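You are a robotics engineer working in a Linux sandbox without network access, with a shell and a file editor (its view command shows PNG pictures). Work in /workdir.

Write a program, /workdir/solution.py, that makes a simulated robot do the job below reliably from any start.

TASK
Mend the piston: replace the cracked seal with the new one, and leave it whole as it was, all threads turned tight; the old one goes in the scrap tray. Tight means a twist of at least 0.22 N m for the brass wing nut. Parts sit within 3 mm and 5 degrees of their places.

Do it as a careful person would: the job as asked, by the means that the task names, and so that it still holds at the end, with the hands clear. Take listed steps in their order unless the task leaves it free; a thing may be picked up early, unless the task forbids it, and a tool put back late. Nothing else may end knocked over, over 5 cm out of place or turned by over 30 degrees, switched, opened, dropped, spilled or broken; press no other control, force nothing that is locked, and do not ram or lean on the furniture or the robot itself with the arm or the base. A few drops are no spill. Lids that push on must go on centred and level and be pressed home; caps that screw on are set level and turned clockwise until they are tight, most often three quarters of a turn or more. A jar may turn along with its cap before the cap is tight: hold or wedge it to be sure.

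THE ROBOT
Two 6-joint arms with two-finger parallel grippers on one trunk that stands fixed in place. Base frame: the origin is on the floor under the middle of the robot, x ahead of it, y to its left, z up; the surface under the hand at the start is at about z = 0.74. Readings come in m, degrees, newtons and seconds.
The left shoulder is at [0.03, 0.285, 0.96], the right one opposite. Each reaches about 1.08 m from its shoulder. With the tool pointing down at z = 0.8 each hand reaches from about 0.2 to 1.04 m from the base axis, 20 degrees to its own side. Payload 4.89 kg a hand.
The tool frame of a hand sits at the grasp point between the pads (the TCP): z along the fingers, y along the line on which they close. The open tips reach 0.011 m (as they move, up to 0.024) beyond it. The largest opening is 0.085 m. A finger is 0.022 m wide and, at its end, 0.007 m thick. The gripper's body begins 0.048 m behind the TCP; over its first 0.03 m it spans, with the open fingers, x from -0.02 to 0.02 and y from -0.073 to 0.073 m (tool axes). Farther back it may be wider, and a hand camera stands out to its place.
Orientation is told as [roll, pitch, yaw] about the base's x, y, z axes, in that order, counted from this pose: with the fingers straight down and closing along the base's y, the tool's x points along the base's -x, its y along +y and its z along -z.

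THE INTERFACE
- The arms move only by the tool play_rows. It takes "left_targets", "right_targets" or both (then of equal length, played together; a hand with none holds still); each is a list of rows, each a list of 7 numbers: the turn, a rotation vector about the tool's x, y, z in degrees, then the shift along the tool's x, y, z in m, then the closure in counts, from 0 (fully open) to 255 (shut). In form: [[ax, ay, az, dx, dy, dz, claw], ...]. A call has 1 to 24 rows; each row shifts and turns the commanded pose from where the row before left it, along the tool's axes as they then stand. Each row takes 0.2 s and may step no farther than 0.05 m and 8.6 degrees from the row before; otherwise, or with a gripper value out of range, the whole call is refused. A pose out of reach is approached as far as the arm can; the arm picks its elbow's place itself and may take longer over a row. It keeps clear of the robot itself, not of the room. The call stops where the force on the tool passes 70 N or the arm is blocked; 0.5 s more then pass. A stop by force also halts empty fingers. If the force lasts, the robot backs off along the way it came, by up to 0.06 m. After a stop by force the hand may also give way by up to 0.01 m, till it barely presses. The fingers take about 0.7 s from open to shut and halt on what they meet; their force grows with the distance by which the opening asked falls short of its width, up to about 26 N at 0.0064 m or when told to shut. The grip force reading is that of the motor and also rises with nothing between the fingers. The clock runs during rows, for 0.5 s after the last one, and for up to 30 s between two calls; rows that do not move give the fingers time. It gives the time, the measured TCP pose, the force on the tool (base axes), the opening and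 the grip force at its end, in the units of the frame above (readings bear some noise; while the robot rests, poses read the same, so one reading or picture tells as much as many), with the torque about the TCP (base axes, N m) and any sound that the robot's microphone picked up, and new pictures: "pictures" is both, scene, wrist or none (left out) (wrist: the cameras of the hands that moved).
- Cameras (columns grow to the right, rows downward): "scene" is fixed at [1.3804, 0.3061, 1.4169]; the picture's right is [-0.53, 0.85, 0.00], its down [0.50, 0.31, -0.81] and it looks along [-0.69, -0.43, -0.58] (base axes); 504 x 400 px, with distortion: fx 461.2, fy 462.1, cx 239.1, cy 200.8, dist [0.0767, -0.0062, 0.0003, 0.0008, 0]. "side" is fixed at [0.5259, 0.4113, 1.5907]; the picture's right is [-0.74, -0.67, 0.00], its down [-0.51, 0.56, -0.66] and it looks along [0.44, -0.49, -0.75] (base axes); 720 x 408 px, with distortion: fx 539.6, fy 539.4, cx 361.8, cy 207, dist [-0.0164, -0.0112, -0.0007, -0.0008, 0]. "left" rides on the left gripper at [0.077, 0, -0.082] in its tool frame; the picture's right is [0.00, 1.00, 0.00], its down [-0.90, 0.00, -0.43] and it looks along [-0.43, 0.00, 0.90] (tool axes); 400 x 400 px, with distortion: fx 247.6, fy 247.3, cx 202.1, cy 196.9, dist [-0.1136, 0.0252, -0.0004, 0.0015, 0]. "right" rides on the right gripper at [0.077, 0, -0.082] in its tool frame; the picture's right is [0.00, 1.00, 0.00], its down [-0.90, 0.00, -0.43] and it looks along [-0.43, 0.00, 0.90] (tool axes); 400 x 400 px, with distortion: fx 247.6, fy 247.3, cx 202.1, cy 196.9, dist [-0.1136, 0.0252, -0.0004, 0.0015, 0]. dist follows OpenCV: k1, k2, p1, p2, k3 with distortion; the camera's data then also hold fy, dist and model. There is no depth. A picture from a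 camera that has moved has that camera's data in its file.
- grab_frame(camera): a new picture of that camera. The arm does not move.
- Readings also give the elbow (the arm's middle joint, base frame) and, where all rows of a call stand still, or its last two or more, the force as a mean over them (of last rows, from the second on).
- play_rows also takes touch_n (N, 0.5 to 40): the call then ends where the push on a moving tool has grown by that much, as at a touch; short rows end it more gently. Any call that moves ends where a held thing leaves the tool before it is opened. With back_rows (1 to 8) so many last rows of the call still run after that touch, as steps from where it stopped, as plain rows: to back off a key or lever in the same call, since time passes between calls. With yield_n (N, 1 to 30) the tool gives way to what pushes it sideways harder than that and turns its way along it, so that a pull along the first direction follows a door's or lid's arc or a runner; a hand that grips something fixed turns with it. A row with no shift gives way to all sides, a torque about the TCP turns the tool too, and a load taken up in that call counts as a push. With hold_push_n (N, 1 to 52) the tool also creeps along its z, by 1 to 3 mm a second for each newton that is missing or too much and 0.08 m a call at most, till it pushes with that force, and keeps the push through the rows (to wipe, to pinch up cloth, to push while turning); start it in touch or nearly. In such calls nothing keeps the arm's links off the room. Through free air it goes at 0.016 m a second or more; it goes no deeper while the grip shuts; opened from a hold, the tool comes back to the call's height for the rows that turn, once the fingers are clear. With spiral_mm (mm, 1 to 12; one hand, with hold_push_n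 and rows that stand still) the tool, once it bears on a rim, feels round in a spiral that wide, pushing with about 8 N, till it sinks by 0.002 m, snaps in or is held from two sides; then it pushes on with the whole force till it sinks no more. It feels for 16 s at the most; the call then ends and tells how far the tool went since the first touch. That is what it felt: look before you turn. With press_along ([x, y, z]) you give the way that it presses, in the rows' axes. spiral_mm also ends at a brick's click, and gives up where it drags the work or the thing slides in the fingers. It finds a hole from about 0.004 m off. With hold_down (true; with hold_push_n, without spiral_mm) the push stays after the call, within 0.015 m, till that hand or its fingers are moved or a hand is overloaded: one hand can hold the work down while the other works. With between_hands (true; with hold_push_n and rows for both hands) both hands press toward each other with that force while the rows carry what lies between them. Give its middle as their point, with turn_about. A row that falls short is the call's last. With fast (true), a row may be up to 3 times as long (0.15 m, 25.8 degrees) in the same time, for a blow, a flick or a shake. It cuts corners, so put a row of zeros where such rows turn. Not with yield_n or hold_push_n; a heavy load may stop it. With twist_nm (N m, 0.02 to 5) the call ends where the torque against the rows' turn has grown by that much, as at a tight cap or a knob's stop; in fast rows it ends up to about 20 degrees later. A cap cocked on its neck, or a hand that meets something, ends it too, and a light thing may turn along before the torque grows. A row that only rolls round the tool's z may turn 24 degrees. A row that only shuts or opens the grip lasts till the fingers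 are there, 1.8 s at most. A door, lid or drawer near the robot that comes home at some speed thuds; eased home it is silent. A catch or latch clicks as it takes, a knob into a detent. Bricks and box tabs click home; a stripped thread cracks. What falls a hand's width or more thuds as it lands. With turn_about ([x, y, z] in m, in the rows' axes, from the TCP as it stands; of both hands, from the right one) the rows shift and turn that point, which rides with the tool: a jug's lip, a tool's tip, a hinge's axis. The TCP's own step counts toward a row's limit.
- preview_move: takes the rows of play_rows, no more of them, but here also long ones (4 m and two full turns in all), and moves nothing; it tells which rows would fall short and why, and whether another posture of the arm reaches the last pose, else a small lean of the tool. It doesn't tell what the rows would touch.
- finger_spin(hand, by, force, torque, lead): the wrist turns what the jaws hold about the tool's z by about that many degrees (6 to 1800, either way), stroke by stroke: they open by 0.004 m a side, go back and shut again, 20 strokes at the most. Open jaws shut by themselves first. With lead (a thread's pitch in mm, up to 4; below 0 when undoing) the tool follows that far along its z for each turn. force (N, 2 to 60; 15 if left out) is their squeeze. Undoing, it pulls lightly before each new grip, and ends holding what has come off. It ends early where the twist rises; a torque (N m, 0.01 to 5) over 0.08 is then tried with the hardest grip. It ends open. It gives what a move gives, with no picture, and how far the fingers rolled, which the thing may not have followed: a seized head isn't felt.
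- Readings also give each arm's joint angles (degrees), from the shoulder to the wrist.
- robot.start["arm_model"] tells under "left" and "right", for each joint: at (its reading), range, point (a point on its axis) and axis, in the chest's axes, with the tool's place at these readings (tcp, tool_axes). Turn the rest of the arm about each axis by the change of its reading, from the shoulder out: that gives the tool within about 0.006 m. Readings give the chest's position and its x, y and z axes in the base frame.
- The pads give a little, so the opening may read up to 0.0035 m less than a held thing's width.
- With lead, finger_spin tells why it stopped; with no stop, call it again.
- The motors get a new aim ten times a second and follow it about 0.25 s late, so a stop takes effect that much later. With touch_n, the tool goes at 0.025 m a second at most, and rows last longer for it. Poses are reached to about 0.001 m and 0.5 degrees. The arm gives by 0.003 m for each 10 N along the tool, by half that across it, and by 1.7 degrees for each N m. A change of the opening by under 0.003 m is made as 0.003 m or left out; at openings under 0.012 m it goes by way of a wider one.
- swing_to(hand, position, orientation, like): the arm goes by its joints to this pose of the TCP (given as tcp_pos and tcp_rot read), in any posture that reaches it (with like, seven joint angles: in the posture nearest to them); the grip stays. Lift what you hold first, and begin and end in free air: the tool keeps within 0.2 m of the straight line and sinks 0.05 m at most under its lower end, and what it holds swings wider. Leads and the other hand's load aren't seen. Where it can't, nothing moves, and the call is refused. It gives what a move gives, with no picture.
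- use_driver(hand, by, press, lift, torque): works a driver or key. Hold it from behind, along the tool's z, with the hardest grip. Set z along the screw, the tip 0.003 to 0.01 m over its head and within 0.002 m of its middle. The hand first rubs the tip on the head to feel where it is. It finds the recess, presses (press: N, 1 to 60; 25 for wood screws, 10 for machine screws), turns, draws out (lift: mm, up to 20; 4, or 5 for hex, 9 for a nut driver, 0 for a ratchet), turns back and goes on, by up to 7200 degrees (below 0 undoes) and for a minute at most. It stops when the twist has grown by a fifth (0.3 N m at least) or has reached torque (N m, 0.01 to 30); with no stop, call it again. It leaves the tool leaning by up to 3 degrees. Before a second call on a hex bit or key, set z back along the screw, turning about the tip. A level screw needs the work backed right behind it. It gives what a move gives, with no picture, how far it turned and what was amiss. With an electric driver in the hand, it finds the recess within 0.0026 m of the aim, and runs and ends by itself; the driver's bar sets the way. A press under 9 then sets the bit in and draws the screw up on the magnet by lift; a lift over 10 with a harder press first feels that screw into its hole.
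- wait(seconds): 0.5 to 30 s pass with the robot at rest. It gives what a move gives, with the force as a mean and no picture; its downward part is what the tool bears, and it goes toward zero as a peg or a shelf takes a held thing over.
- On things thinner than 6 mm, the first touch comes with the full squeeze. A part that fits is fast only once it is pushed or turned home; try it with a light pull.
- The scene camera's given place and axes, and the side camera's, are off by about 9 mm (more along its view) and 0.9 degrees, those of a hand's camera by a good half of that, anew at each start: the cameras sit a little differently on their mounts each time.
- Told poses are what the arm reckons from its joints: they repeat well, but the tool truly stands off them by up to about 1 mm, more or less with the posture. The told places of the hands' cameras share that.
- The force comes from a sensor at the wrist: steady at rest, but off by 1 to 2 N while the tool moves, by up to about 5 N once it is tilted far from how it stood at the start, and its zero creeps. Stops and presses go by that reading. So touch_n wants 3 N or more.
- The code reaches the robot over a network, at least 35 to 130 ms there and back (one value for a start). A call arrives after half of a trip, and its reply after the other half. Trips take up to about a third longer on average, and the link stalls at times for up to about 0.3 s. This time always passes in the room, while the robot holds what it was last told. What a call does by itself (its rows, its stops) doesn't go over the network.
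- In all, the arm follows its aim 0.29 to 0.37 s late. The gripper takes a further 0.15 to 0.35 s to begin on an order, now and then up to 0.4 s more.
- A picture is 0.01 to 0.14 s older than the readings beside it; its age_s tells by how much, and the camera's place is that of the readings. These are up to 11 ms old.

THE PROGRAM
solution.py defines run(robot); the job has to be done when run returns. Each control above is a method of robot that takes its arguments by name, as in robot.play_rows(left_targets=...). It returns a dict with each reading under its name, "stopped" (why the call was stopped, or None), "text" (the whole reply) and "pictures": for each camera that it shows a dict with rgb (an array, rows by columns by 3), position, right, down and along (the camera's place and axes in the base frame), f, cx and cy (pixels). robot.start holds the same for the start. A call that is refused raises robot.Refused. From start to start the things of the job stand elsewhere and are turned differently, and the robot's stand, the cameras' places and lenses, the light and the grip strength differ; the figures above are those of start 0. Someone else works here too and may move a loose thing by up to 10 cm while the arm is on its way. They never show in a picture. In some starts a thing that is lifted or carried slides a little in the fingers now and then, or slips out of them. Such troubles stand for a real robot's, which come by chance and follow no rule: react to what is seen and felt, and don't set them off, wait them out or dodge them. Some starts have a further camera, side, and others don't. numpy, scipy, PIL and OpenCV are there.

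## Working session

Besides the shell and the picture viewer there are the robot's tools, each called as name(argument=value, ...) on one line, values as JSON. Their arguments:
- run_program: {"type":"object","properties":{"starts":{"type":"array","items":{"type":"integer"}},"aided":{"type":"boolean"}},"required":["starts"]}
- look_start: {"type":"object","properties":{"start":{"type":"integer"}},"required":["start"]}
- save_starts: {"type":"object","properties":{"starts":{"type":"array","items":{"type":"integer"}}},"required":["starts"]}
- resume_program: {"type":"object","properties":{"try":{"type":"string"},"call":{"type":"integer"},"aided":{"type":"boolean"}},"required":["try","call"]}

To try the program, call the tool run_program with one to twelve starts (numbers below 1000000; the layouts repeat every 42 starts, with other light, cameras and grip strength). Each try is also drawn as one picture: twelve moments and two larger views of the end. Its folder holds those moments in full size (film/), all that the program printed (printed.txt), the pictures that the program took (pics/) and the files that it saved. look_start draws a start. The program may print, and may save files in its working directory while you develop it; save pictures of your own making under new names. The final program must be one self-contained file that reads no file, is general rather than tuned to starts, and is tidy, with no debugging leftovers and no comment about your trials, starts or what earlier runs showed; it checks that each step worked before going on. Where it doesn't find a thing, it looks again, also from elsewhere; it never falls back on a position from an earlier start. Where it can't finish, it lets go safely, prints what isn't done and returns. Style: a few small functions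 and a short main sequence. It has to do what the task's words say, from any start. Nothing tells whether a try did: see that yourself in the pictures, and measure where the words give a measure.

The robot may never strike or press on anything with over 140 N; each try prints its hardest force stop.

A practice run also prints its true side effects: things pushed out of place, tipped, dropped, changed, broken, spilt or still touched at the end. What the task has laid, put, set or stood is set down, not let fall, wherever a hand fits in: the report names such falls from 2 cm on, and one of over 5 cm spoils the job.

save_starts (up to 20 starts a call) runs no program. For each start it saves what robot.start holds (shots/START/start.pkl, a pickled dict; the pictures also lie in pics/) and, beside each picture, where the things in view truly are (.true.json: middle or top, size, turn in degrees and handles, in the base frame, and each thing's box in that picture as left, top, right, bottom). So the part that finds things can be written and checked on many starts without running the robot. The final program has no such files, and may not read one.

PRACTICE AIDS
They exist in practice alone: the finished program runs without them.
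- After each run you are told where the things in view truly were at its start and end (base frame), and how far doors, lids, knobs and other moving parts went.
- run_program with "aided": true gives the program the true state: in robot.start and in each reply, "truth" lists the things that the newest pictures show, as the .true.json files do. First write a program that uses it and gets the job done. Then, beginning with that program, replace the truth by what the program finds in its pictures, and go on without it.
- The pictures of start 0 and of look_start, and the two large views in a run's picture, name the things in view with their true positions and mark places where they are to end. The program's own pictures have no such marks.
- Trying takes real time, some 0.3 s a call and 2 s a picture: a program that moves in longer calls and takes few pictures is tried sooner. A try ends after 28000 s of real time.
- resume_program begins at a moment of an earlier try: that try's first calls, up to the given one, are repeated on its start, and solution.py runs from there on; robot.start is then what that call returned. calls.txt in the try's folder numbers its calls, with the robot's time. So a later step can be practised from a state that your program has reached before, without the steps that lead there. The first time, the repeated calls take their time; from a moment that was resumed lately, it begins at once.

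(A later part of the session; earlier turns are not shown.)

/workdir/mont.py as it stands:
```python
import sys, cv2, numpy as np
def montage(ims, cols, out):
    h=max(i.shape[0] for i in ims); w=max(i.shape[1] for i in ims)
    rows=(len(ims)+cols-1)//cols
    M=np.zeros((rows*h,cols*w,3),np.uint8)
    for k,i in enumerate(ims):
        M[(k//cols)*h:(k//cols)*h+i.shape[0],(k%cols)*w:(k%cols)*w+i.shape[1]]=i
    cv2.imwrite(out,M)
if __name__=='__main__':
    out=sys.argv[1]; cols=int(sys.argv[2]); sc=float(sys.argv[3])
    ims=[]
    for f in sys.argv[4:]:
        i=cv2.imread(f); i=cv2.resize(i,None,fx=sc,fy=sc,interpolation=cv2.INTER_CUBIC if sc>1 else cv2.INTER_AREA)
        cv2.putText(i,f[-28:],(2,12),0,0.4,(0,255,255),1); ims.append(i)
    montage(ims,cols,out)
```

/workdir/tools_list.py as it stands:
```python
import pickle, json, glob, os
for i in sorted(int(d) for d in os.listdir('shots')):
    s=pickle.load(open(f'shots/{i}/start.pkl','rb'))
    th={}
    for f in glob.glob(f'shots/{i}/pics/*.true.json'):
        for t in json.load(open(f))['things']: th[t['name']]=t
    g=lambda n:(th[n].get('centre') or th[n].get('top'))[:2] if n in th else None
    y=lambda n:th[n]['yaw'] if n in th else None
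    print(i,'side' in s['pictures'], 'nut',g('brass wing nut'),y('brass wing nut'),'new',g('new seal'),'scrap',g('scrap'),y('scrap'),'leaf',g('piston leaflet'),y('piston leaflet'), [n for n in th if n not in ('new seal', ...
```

```bash
cd /workdir && cat dev/off.py dev/off2.py; cat dev/e8.py
```

```text
import sys; sys.path[:0]=['.','dev']
import pickle, time, json, glob
from sol import *
from mont import montage
def load(f, mount=np.eye(4)):
    d=pickle.load(open(f+'.pkl','rb')); v=View(d['pic'],mount)
    T=np.eye(4); T[:3,:3]=d['R']; T[:3,3]=d['p']; v.tool=T
    v.hide([moved(T,grid(*b)) for b in hand_blocks(d['w'])[:-2]],border=6)
    v.truth={t['name']:t for t in d['truth'] or []}
    p=d['pic']; K=np.array([[p['f'],0,p['cx']],[0,p['fy'],p['cy']],[0,0,1]]); v.rgb=cv2.undistort(p['rgb'],K,np.array(p['dist']))
    return v
def draw(v, items, scale=1):
    im=v.rgb[:,:,::-1].copy(); im=(im*(0.6+0.4*v.seen[:,:,None])).astype(np.uint8)
    im=cv2.resize(im,None,fx=scale,fy=scale,interpolation=cv2.INTER_CUBIC)
    cs=cv2.findContours(cv2.resize(v.seen,None,fx=scale,fy=scale).astype(np.uint8),cv2.RETR_LIST,cv2.CHAIN_APPROX_NONE)[0]; cv2.drawContours(im,cs,-1,(255,255,0),1)
    for th,fr in items:
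        if fr is None: continue
        P,m=v.outline(th,fr)
        for p in P+[m]:
            if len(p)>2: cv2.polylines(im,[cv2.convexHull(np.round(np.clip((p+0.5)*scale-0.5,-5000,5000)*16).astype(np.int32))],True,(0,0,255),1,cv2.LINE_AA,4)
    return im
def true_of(s):
    th={}
    for f in glob.glob(f'shots/{s}/pics/*.true.json'):
        for t in json.load(open(f))['things']: th[t['name']]=t
    return th
if __name__=='__main__':
    ims=[]
    for s in [1,2,7,9,11,13,15,19,22,26,28,38]:
        d=f'runs/010_start{s}/'; t0=time.time(); T=true_of(s)
        o=load(d+'over'); plate=find(PISTON,[o],least=0.4); sc=likeness(PISTON,plate,[o])
        c=np.array(T['brass wing nut']['centre'][:2])
        right=s in (7,9,22,28)
        V=[load(d+n) for n in ['over2' if right else 'over','cal1','cal4','cal5','cal3']]
        mount,pl=calibrate(V,plate)
        n=[len(list(bolt_pixels(v,pl,3))) for v in V]
        res=[np.linalg.norm(v.project(moved(pl,BOLTS))[k]-px) for v in V for k,px in bolt_pixels(v,pl,3)]
        t1=time.time()
        leaf=find(LEAFLET,V[:1]+V[2:3]); tray=find(TRAY,V[:1])
        t2=time.time()
        nv=load(d+'near0',mount); seal=find(NEW_SEAL,[nv]); t3=time.time()
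        L=T.get('piston leaflet') or V[2].truth.get('piston leaflet')
        f=lambda a:np.round(np.array(a)*1000,1)
        print(s,'plate %.2f'%sc,f(plate[:2,3]-c),'cal',f(pl[:2,3]-c),'%.1f'%wrap(yaw_of(pl),180),n,'%.2f'%np.mean(res),f(mount[:3,3]),
              'leaf',None if leaf is None else ('%.2f'%likeness(LEAFLET,leaf,V[:1]+V[2:3]),L and (f(leaf[:2,3]-L['centre'][:2]),round(wrap(yaw_of(leaf)-L['yaw']+180)))),
              'tray',None if tray is None else ('%.2f'%likeness(TRAY,tray,V[:1]),f(tray[:2,3]-T['scrap']['top'][:2]),round(wrap(yaw_of(tray),180))),
              'seal',None if seal is None else ('%.2f'%likeness(NEW_SEAL,seal,[nv]),f(seal[:2,3]-nv.truth['new seal']['centre'][:2]),round(seal[2,2],1)),'t %.1f %.1f %.1f'%(t1-t0,t2-t1,t3-t2))
        ims+= [draw(V[0],[(PISTON,pl),(LEAFLET,leaf),(TRAY,tray)]),draw(V[2],[(PISTON,pl),(LEAFLET,leaf),(TRAY,tray)])]
    montage(ims[:15],5,'v/off.png')
from off import *
d='runs/010_start2/'
o=load(d+'over'); pl=find(PISTON,[o],least=0.4)
m2,pl2=calibrate([load(d+n) for n in ['over','cal1','cal4','cal5','cal3']],pl)
d='runs/008_start4/'
m4,pl4=calibrate([load(d+n) for n in ['eal_find','cer_find','wer_find','nut_find','eal_mounted','wer_mounted','cer_mounted']],pose((0.78,-0.01,0.74)))
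names={'new seal':NEW_SEAL,'brass follower':FOLLOWER,'steel spacer':SPACER,'brass wing nut':NUT,'cracked seal':OLD_SEAL}
ims=[]
for f,m,p in [('runs/006_start2/'+n,m2,pl2) for n in 'nut_put2 spacer_put2 follower_put2 follower_on seal_on seal_on2'.split()]+[(d+n,m4,pl4) for n in 'nut_find cer_find wer_find eal_find tray2 tray'.split()]:
    v=load(f,m); v.hide([moved(p,x) for x in PISTON.pieces[1:]]); items=[]
    for n,th in names.items():
        t0=time.time(); fr=find(th,[v],least=0.4); t=v.truth.get(n)
        if fr is not None:
            c=moved(fr,(0,0,th.points[:,2].max()/2)); sc=likeness(th,fr,[v])
            print(f[-14:],n,'%.2f'%sc,'tilt',round(np.degrees(np.arccos(np.clip(fr[2,2],-1,1)))),'yaw',round(yaw_of(fr)),t and (np.round((c-t['centre'])*1000,1),t['tilt'],t['yaw']),'%.1fs'%(time.time()-t0))
            if sc>0.6: items.append((th,fr))
    ims.append(draw(v,items,1.25))
montage(ims,4,'v/off.png')
def run(robot):
    L, Rr = Hand(robot, 'left'), Hand(robot, 'right')
    L.move([0.6, 0.3, 1.2], down(60)); L.move([0.6, 0.3, 1.2], down(60, 65)); L.snap('a')
    r = Rr.move([0.38, -0.45, 1.15], down(0)); open('log.txt', 'w').write(r['text']); L.snap('b')
    print(r['stopped'], r['right_tcp_pos'], r['right_elbow'], r['right_joint angles'], [l for l in r['text'].split('\n') if 'lean' in l or 'press' in l])
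    L.move([0.6, 0.3, 1.2], down(90, 65)); L.snap('c')
```

```bash
cd /workdir && time python3 dev/off2.py
```

```text
tart2/nut_put2 new seal 0.93 tilt 0 yaw 0 (array([0.2, 0.5, 0. ]), 0, -148.0) 0.1s
tart2/nut_put2 brass follower 0.56 tilt 115 yaw 32 (array([-127.4,   99.2,  -63. ]), 0, -180.0) 0.1s
tart2/nut_put2 brass wing nut 0.81 tilt 122 yaw -7 (array([-0.7,  0.4,  0.3]), 121, 171.0) 0.2s
t2/spacer_put2 new seal 0.94 tilt 0 yaw 0 (array([0.6, 0.4, 0. ]), 0, -148.0) 0.1s
t2/spacer_put2 brass follower 0.56 tilt 115 yaw 161 (array([-122.4,   92.5,  -63. ]), 0, -180.0) 0.1s
t2/spacer_put2 brass wing nut 0.82 tilt 122 yaw -26 (array([-0.4,  0.4,  0.3]), 121, 154.0) 0.2s
/follower_put2 new seal 0.96 tilt 180 yaw -180 (array([ 0.8, -2.2,  0. ]), 0, -148.0) 0.1s
/follower_put2 brass follower 0.89 tilt 0 yaw 0 (array([-0.1, -0. ,  0. ]), 0, -180.0) 0.1s
/follower_put2 steel spacer 0.75 tilt 90 yaw -173 (array([ 0. ,  0.8, -0.5]), 90, -178.0) 0.1s
/follower_put2 brass wing nut 0.84 tilt 122 yaw -28 (array([-0.3,  0.8,  0.3]), 121, 154.0) 0.2s
t2/follower_on new seal 0.95 tilt 180 yaw -180 (array([-0.2, -0.8,  0. ]), 0, -148.0) 0.1s
t2/follower_on brass follower 0.70 tilt 115 yaw -91 (array([-128.7,   91.6,  -63. ]), 0, -180.0) 0.2s
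t2/follower_on steel spacer 0.76 tilt 90 yaw 1 (array([-0.5,  1.1, -0.5]), 90, -178.0) 0.1s
t2/follower_on brass wing nut 0.78 tilt 122 yaw -28 (array([-0.1, -1. ,  0.3]), 121, 154.0) 0.3s
t2/follower_on cracked seal 0.50 tilt 83 yaw -150 (array([259.4,  65.9, -45.1]), 0, -180.0) 0.2s
start2/seal_on new seal 0.96 tilt 0 yaw 0 (array([ 1.9, -0.4,  0. ]), 0, -148.0) 0.1s
start2/seal_on brass follower 0.86 tilt 0 yaw 0 (array([-0.8,  0.6,  0. ]), 0, -180.0) 0.2s
start2/seal_on steel spacer 0.73 tilt 90 yaw 9 (array([-1.7,  1.2, -0.5]), 90, -178.0) 0.1s
start2/seal_on brass wing nut 0.78 tilt 122 yaw -28 (array([-0.9, -1. ,  0.3]), 121, 154.0) 0.3s
start2/seal_on cracked seal 0.54 tilt 83 yaw 168 (array([258.9, -21.6, -45.1]), 0, -180.0) 0.2s
tart2/seal_on2 new seal 0.63 tilt 83 yaw -9 (array([ 169.6, -126.6,   16.9]), 0, -148.0) 0.1s
tart2/seal_on2 brass follower 0.93 tilt 0 yaw 0 (array([-1.2,  1.4,  0. ]), 0, -180.0) 0.2s
tart2/seal_on2 steel spacer 0.82 tilt 90 yaw 14 (array([-1. ,  1.3, -0.5]), 90, -178.0) 0.1s
tart2/seal_on2 brass wing nut 0.69 tilt 0 yaw 166 (array([ 153. , -253.4,    4.2]), 121, 154.0) 0.2s
tart4/nut_find new seal 0.51 tilt 83 yaw 174 (array([-106.9,  229.9,  -45.1]), 0, 16.0) 0.1s
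tart4/nut_find steel spacer 0.52 tilt 90 yaw 90 (array([  57.3, -179.1,  -91.5]), 0, -179.0) 0.1s
tart4/nut_find brass wing nut 0.65 tilt 0 yaw 5 (array([-8.1,  4.2,  0.2]), 0, -175.0) 0.2s
tart4/nut_find cracked seal 0.88 tilt 180 yaw -180 (array([-1.5,  2.9, -4. ]), 0, -180.0) 0.1s
tart4/cer_find new seal 0.58 tilt 83 yaw 178 (array([ 42.1, 230.9, -45.1]), 0, 16.0) 0.1s
tart4/cer_find steel spacer 0.77 tilt 0 yaw 0 (array([-7.8,  4.4,  0. ]), 0, -179.0) 0.1s
tart4/cer_find brass wing nut 0.70 tilt 0 yaw 6 (array([-8.9,  4. ,  0.2]), 0, -175.0) 0.2s
tart4/cer_find cracked seal 0.50 tilt 0 yaw 0 (array([-10.1,   4.4,  -4. ]), 0, -180.0) 0.1s
tart4/wer_find brass follower 0.90 tilt 0 yaw 0 (array([-7.5,  4.3,  0. ]), 0, 180.0) 0.1s
tart4/wer_find steel spacer 0.73 tilt 0 yaw 0 (array([-7.9,  4.6,  0. ]), 0, -179.0) 0.1s
tart4/wer_find brass wing nut 0.71 tilt 0 yaw 7 (array([-8.2,  5. ,  0.2]), 0, -175.0) 0.2s
tart4/wer_find cracked seal 0.84 tilt 180 yaw -180 (array([-0.8,  4.6, -4. ]), 0, -180.0) 0.1s
tart4/eal_find new seal 0.94 tilt 0 yaw 0 (array([-9.3,  5.1,  0. ]), 0, 16.0) 0.1s
tart4/eal_find steel spacer 0.83 tilt 0 yaw 0 (array([-7.7,  4.6,  0. ]), 0, -179.0) 0.1s
tart4/eal_find cracked seal 0.91 tilt 180 yaw -180 (array([-4.6,  2.9, -4. ]), 0, -180.0) 0.2s
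8_start4/tray2 brass follower 0.51 tilt 0 yaw 0 (array([ 800.1, -106.8,    0. ]), 0, 180.0) 0.1s
8_start4/tray2 brass wing nut 0.49 tilt 0 yaw 141 (array([ 8.073e+02, -1.991e+02,  2.000e-01]), 0, -175.0) 0.1s
8_start4/tray2 cracked seal 0.89 tilt 180 yaw -180 (array([-5.4,  7.2, -4. ]), 0, -180.0) 0.2s
08_start4/tray brass follower 0.54 tilt 0 yaw 0 (array([ 777.7, -100.5,    0. ]), 0, 180.0) 0.1s
08_start4/tray steel spacer 0.65 tilt 90 yaw -9 (array([ 325.9, -124.7,    2.5]), 0, -179.0) 0.1s
08_start4/tray brass wing nut 0.52 tilt 0 yaw 1 (array([ 7.849e+02, -1.928e+02,  2.000e-01]), 0, -175.0) 0.2s
08_start4/tray cracked seal 0.76 tilt 180 yaw -180 (array([-18.4,  11.8, -10. ]), 0, 180.0) 0.3s
real	0m9.617s
user	0m9.501s
sys	0m0.260s
```

View /workdir/start0/pics/000_side.png

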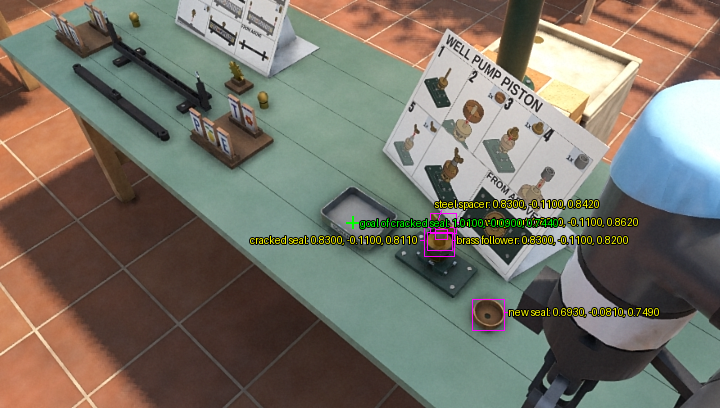

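View /workdir/v/off.png

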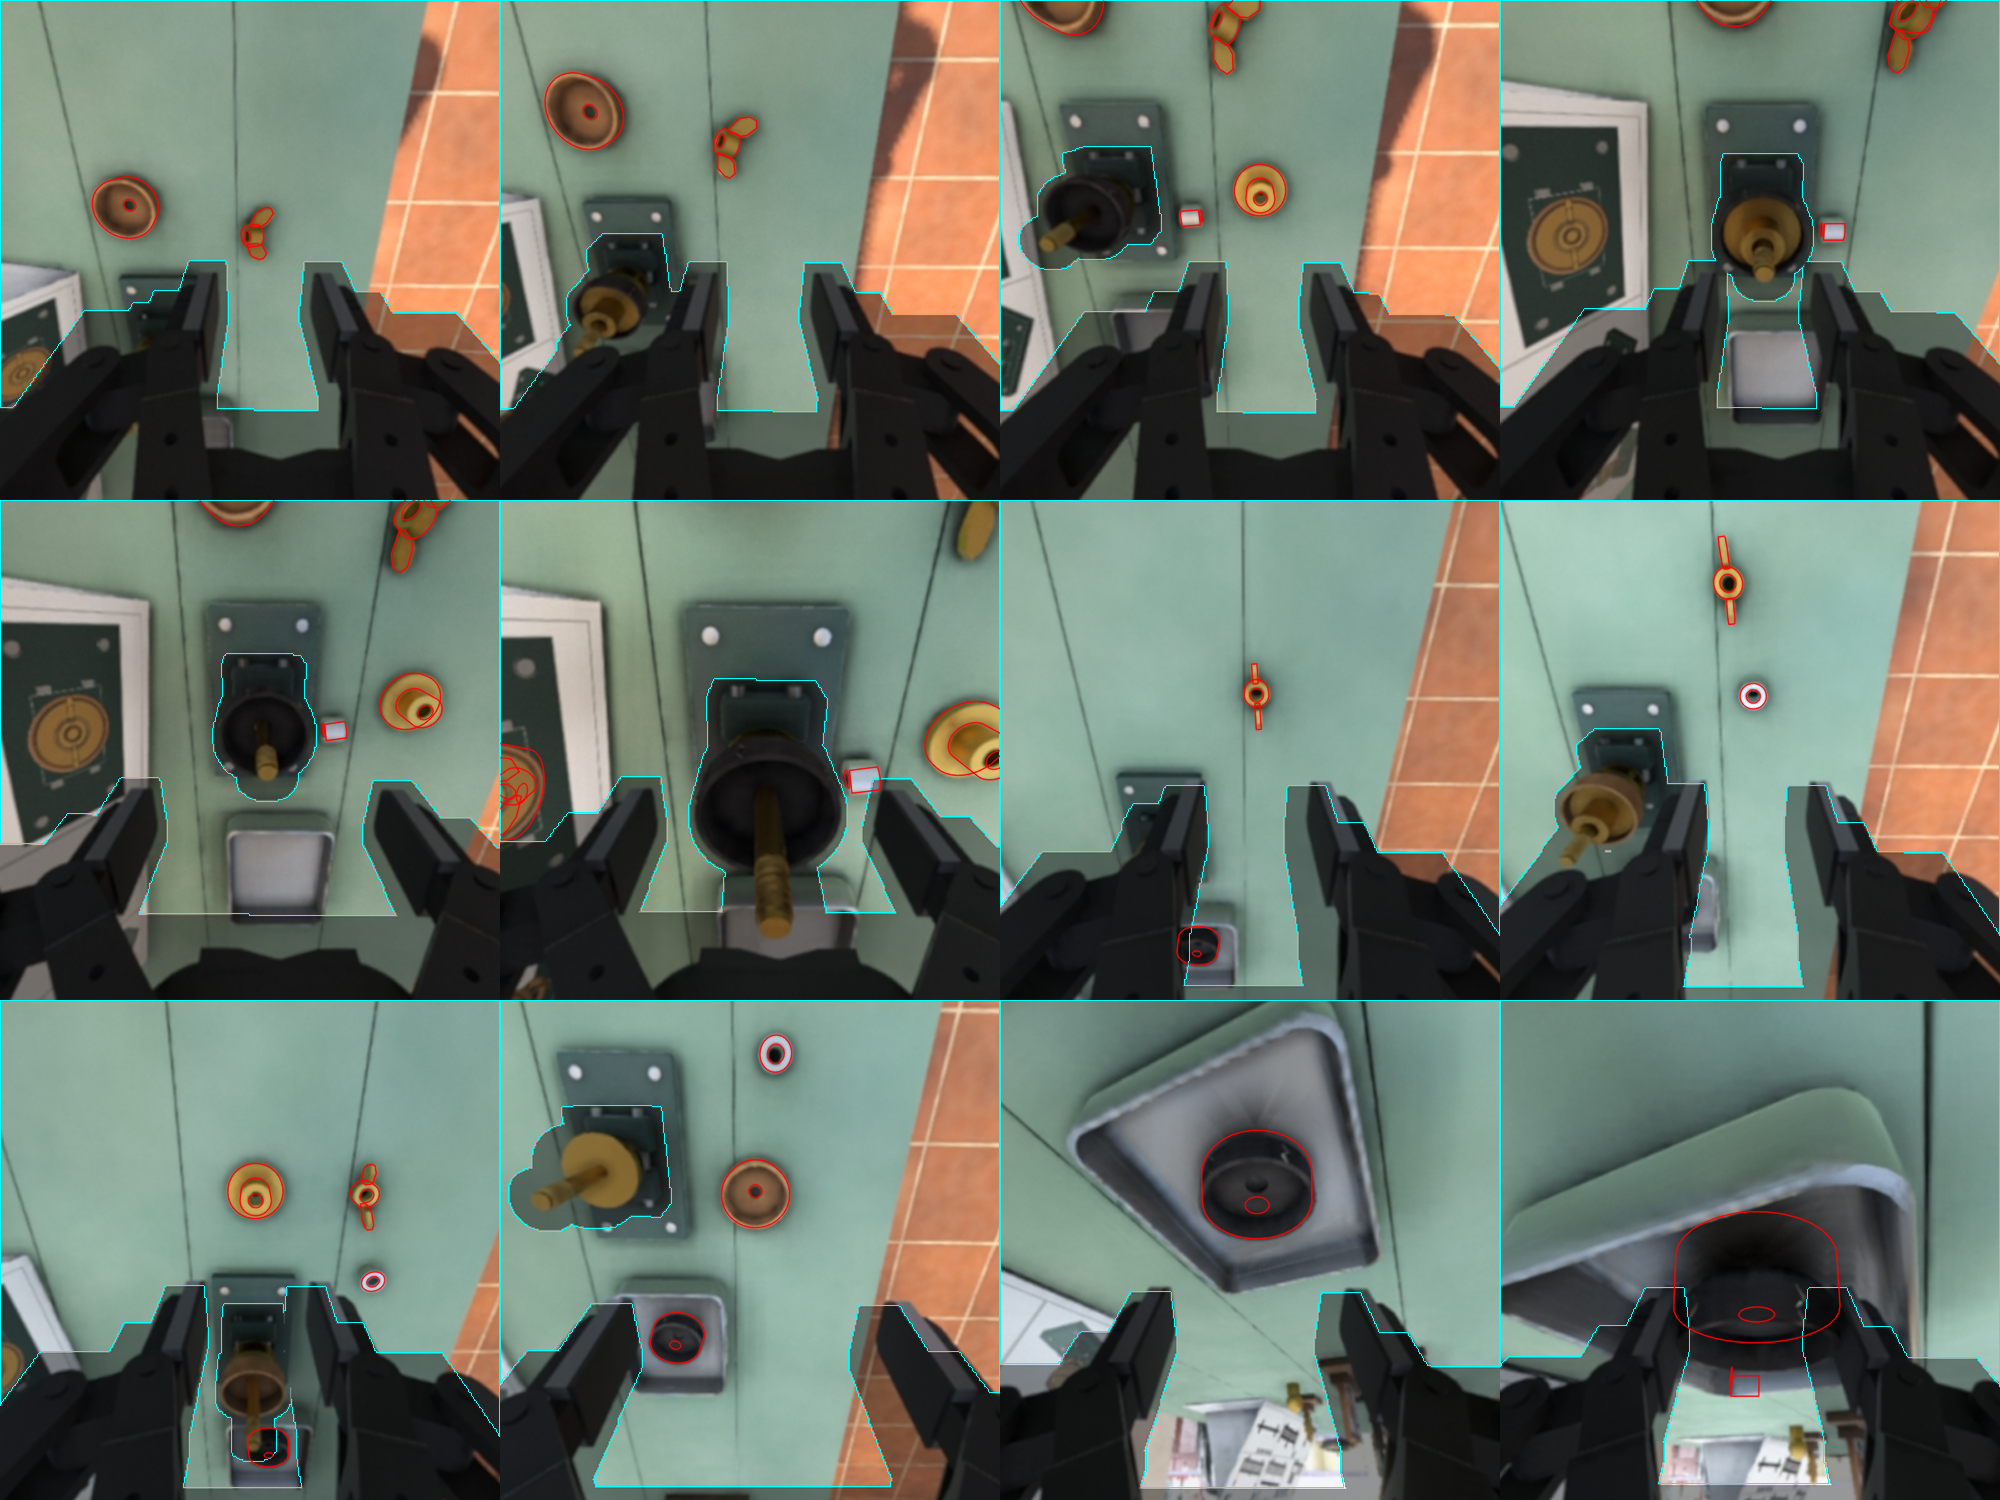

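```bash
cd /workdir && cat dev/e7.py; python3 tools_list.py | head -50
```

```text
def rel(h, name, tag):
    r = h.snap(tag); t = truth(r, name)
    if t: print('   ', tag, 't=%.1f' % h.r['time_s'], 'in hand', np.round(h.R.T @ (np.array(t['centre']) - h.p) * 1000, 1), 'tilt', t['tilt'], 'yaw', t['yaw'], 'at', t['centre'], 'w', h.w, 'e', np.round((h.p-h.cp)*1000,1), (h.r['stopped'] or '')[:60])
    return t
def aim(target, yaw, tilt, back):
    R = down(yaw, tilt); return np.array(target) - R @ [0.0, 0, back], R
def run(robot):
    c = np.array(truth(robot.start, 'brass wing nut')['centre'][:2])
    L, Rr = Hand(robot, 'left'), Hand(robot, 'right')
    Rr.move([0.38, -0.45, 1.15], down(0))
    L.move([0.76, 0.0, 1.07], down(0), still=1); L.snap('over')
    h = L
    if np.linalg.norm(c - [0.06, 0.42]) > 0.875:
        L.move([0.38, 0.45, 1.15]); h = Rr
        h.move([c[0] - 0.03, c[1], 1.07], down(0), still=1); h.snap('over2')
    b = [*c, 0.753]
    for k, (yaw, tilt, back) in enumerate([(0, 20, 0.18), (90, 10, 0.18), (-90, 20, 0.17), (-90, -20, 0.16), (-90, 0, 0.16), (0, 0, 0.17)]):
        p, R = aim(b, yaw, tilt, back)
        if k == 0: p[0] -= 0.03
        if k == 2: h.move([*c, 0.94], down(0))
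        h.move(p, R, still=1); h.say('cal'); h.snap('cal%d' % k)
    for trial in range(2):
        t = truth(h.snap('far%d' % trial), 'new seal') or truth(robot.start, 'new seal'); print('seal', t['centre'], t['tilt'])
        if t['tilt'] > 5: break
        xy = np.array(t['centre'][:2]); h.claw = 0
        h.move([*h.cp[:2], 0.92]); h.move([*xy, 0.92], down(0)); h.move([*xy, 0.81], still=1)
        t = truth(h.snap('near%d' % trial), 'new seal'); print('seal', t['centre'])
        xy = np.array(t['centre'][:2]); h.move([*xy, 0.81]); h.move([*xy, 0.762], step=0.02, still=2); h.say('at')
        for k in range(2):
            h.sync(); h.move([*xy, 0.762], still=1); h.say('fix')
        h.grip(255); rel(h, 'new seal', 'g%d' % trial)
        if h.w < 0.03: continue
        for k, p in enumerate([[*xy, 0.89], [*c, 0.91], [c[0] - 0.15, c[1] + 0.05, 0.91], None, [c[0] - 0.15, c[1] + 0.05, 0.8], [*xy, 0.8]][:6 if trial == 0 else 3]):
            if p is None: h.take(robot.wait(seconds=4))
            else: h.move(p, step=0.03)
            rel(h, 'new seal', 'c%d_%d' % (trial, k))
            if h.w < 0.03 or h.r['stopped']: h.still(); rel(h, 'new seal', 'lost%d' % trial); break
        else:
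            h.move([*xy, h.cp[2]]); h.move([*xy, 0.77]); h.by([0, 0, -0.012], step=0.003, touch_n=4); h.say('down')
        h.grip(0); h.move([*h.cp[:2], 0.92])
0 True nut [0.83, -0.11] 180.0 new [0.693, -0.081] scrap [1.01, -0.09] 180.0 leaf None None []
1 True nut [0.78, -0.06] 180.0 new [0.612, -0.125] scrap [0.96, -0.04] 180.0 leaf None None []
2 True nut [0.78, 0.04] -180.0 new [0.636, 0.022] scrap [0.96, 0.06] 180.0 leaf None None []
3 True nut [0.83, -0.06] 180.0 new [0.748, -0.13] scrap [1.01, -0.04] 180.0 leaf [0.878, -0.349] 160.0 []
4 True nut [0.78, -0.01] 180.0 new [0.808, 0.087] scrap [0.96, 0.01] 180.0 leaf [0.91, -0.29] -174.0 []
5 True nut [0.78, -0.01] 180.0 new [0.839, 0.095] scrap [0.96, 0.01] 180.0 leaf [0.67, -0.191] -173.0 []
6 True nut [0.78, -0.01] 180.0 new [0.693, -0.085] scrap [0.96, 0.01] 180.0 leaf [0.859, -0.272] -180.0 []
7 True nut [0.78, -0.11] 180.0 new [0.581, -0.119] scrap [0.96, -0.09] 180.0 leaf [0.791, -0.315] 178.0 []
8 True nut [0.78, -0.11] 180.0 new [0.748, 0.018] scrap [0.96, -0.09] 180.0 leaf [0.852, -0.282] 173.0 []
9 True nut [0.78, -0.16] 180.0 new [0.682, -0.036] scrap [0.96, -0.14] 180.0 leaf [0.719, -0.355] 174.0 []
10 True nut [0.78, 0.04] 180.0 new [0.617, 0.114] scrap [0.96, 0.06] 180.0 leaf [0.835, -0.127] 177.0 []
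11 True nut [0.78, -0.06] 180.0 new [0.681, 0.082] scrap [0.96, -0.04] 180.0 leaf [0.705, -0.319] -166.0 []
12 True nut [0.78, -0.11] 180.0 new [0.627, -0.009] scrap [0.96, -0.09] 180.0 leaf [0.813, -0.372] -163.0 []
13 True nut [0.78, -0.06] 180.0 new [0.612, -0.011] scrap [0.96, -0.04] 180.0 leaf [0.704, -0.318] -179.0 []
14 True nut [0.78, 0.04] 180.0 new [0.763, 0.181] scrap [0.96, 0.06] 180.0 leaf [0.894, -0.212] -166.0 []
15 True nut [0.78, -0.06] 180.0 new [0.615, 0.022] scrap [0.96, -0.04] 180.0 leaf [0.814, -0.255] 173.0 []
16 True nut [0.78, -0.06] 180.0 new [0.72, 0.034] scrap [0.96, -0.04] 180.0 leaf [0.662, -0.313] -166.0 []
17 True nut [0.83, -0.11] 180.0 new [0.678, -0.077] scrap [1.01, -0.09] 180.0 leaf None None []
18 True nut [0.83, -0.11] 180.0 new [0.7, 0.006] scrap [1.01, -0.09] 180.0 leaf [0.78, -0.346] -179.0 []
19 True nut [0.78, -0.06] 180.0 new [0.583, -0.015] scrap [0.96, -0.04] 180.0 leaf [0.836, -0.323] 161.0 []
20 True nut [0.78, -0.06] 180.0 new [0.626, -0.052] scrap [0.96, -0.04] 180.0 leaf [0.908, -0.278] 163.0 []
21 True nut [0.78, 0.04] 180.0 new [0.68, -0.034] scrap [0.96, 0.06] 180.0 leaf [0.863, -0.225] -178.0 []
22 True nut [0.83, -0.11] -180.0 new [0.605, -0.055] scrap [1.01, -0.09] 180.0 leaf None None []
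23 True nut [0.78, -0.06] 180.0 new [0.72, 0.1] scrap [0.96, -0.04] 180.0 leaf [0.864, -0.279] -169.0 []
24 True nut [0.78, -0.01] -180.0 new [0.618, 0.003] scrap [0.96, 0.01] 180.0 leaf [0.802, -0.246] 175.0 []
25 True nut [0.78, 0.04] 180.0 new [0.725, -0.065] scrap [0.96, 0.06] 180.0 leaf [0.749, -0.258] -174.0 []
26 True nut [0.78, -0.06] 180.0 new [0.56, 0.068] scrap [0.96, -0.04] 180.0 leaf [0.801, -0.257] 167.0 []
27 True nut [0.78, 0.04] 180.0 new [0.562, -0.044] scrap [0.96, 0.06] 180.0 leaf [0.783, -0.215] -177.0 []
28 True nut [0.83, -0.06] 180.0 new [0.594, -0.076] scrap [1.01, -0.04] 180.0 leaf None None []
29 True nut [0.78, 0.04] -180.0 new [0.637, 0.129] scrap [0.96, 0.06] 180.0 leaf [0.788, -0.25] 179.0 []
30 True nut [0.78, 0.04] 180.0 new [0.625, 0.171] scrap [0.96, 0.06] 180.0 leaf [0.755, -0.166] -178.0 []
31 True nut [0.78, -0.01] -180.0 new [0.792, 0.088] scrap [0.96, 0.01] 180.0 leaf [0.799, -0.279] -178.0 []
32 True nut [0.78, -0.11] -180.0 new [0.838, -0.197] scrap [0.96, -0.09] 180.0 leaf [0.77, -0.357] -180.0 []
33 True nut [0.83, -0.06] 180.0 new [0.718, 0.021] scrap [1.01, -0.04] 180.0 leaf [0.79, -0.357] -163.0 []
34 True nut [0.78, -0.06] 180.0 new [0.707, 0.051] scrap [0.96, -0.04] 180.0 leaf [0.671, -0.234] -173.0 []
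35 True nut [0.78, 0.04] 180.0 new [0.608, 0.024] scrap [0.96, 0.06] 180.0 leaf [0.815, -0.251] -159.0 []
36 True nut [0.78, -0.06] 180.0 new [0.625, -0.033] scrap [0.96, -0.04] 180.0 leaf [0.762, -0.313] -175.0 []
37 True nut [0.78, -0.06] 180.0 new [0.712, 0.033] scrap [0.96, -0.04] 180.0 leaf [0.758, -0.334] -171.0 []
38 True nut [0.78, 0.04] 180.0 new [0.568, 0.027] scrap [0.96, 0.06] 180.0 leaf [0.856, -0.144] -171.0 []
39 True nut [0.78, -0.11] 180.0 new [0.634, -0.073] scrap [0.96, -0.09] 180.0 leaf [0.718, -0.317] -171.0 []
40 True nut [0.78, 0.04] 180.0 new [0.837, -0.056] scrap [0.96, 0.06] 180.0 leaf None None []
41 True nut [0.78, -0.06] 180.0 new [0.593, 0.005] scrap [0.96, -0.04] 180.0 leaf [0.837, -0.328] -178.0 []
42 True nut [0.83, -0.11] -180.0 new [0.693, -0.08] scrap [1.01, -0.09] 180.0 leaf None None []
43 True nut [0.78, -0.06] 180.0 new [0.612, -0.125] scrap [0.96, -0.04] 180.0 leaf [0.901, -0.342] 168.0 []
44 True nut [0.78, 0.04] -180.0 new [0.636, 0.022] scrap [0.96, 0.06] 180.0 leaf None None []
45 True nut [0.83, -0.06] 180.0 new [0.748, -0.13] scrap [1.01, -0.04] 180.0 leaf [0.878, -0.349] 160.0 []
46 True nut [0.78, -0.01] 180.0 new [0.808, 0.087] scrap [0.96, 0.01] 180.0 leaf [0.91, -0.29] -174.0 []
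47 True nut [0.78, -0.01] 180.0 new [0.839, 0.095] scrap [0.96, 0.01] 180.0 leaf [0.67, -0.191] -173.0 []
```

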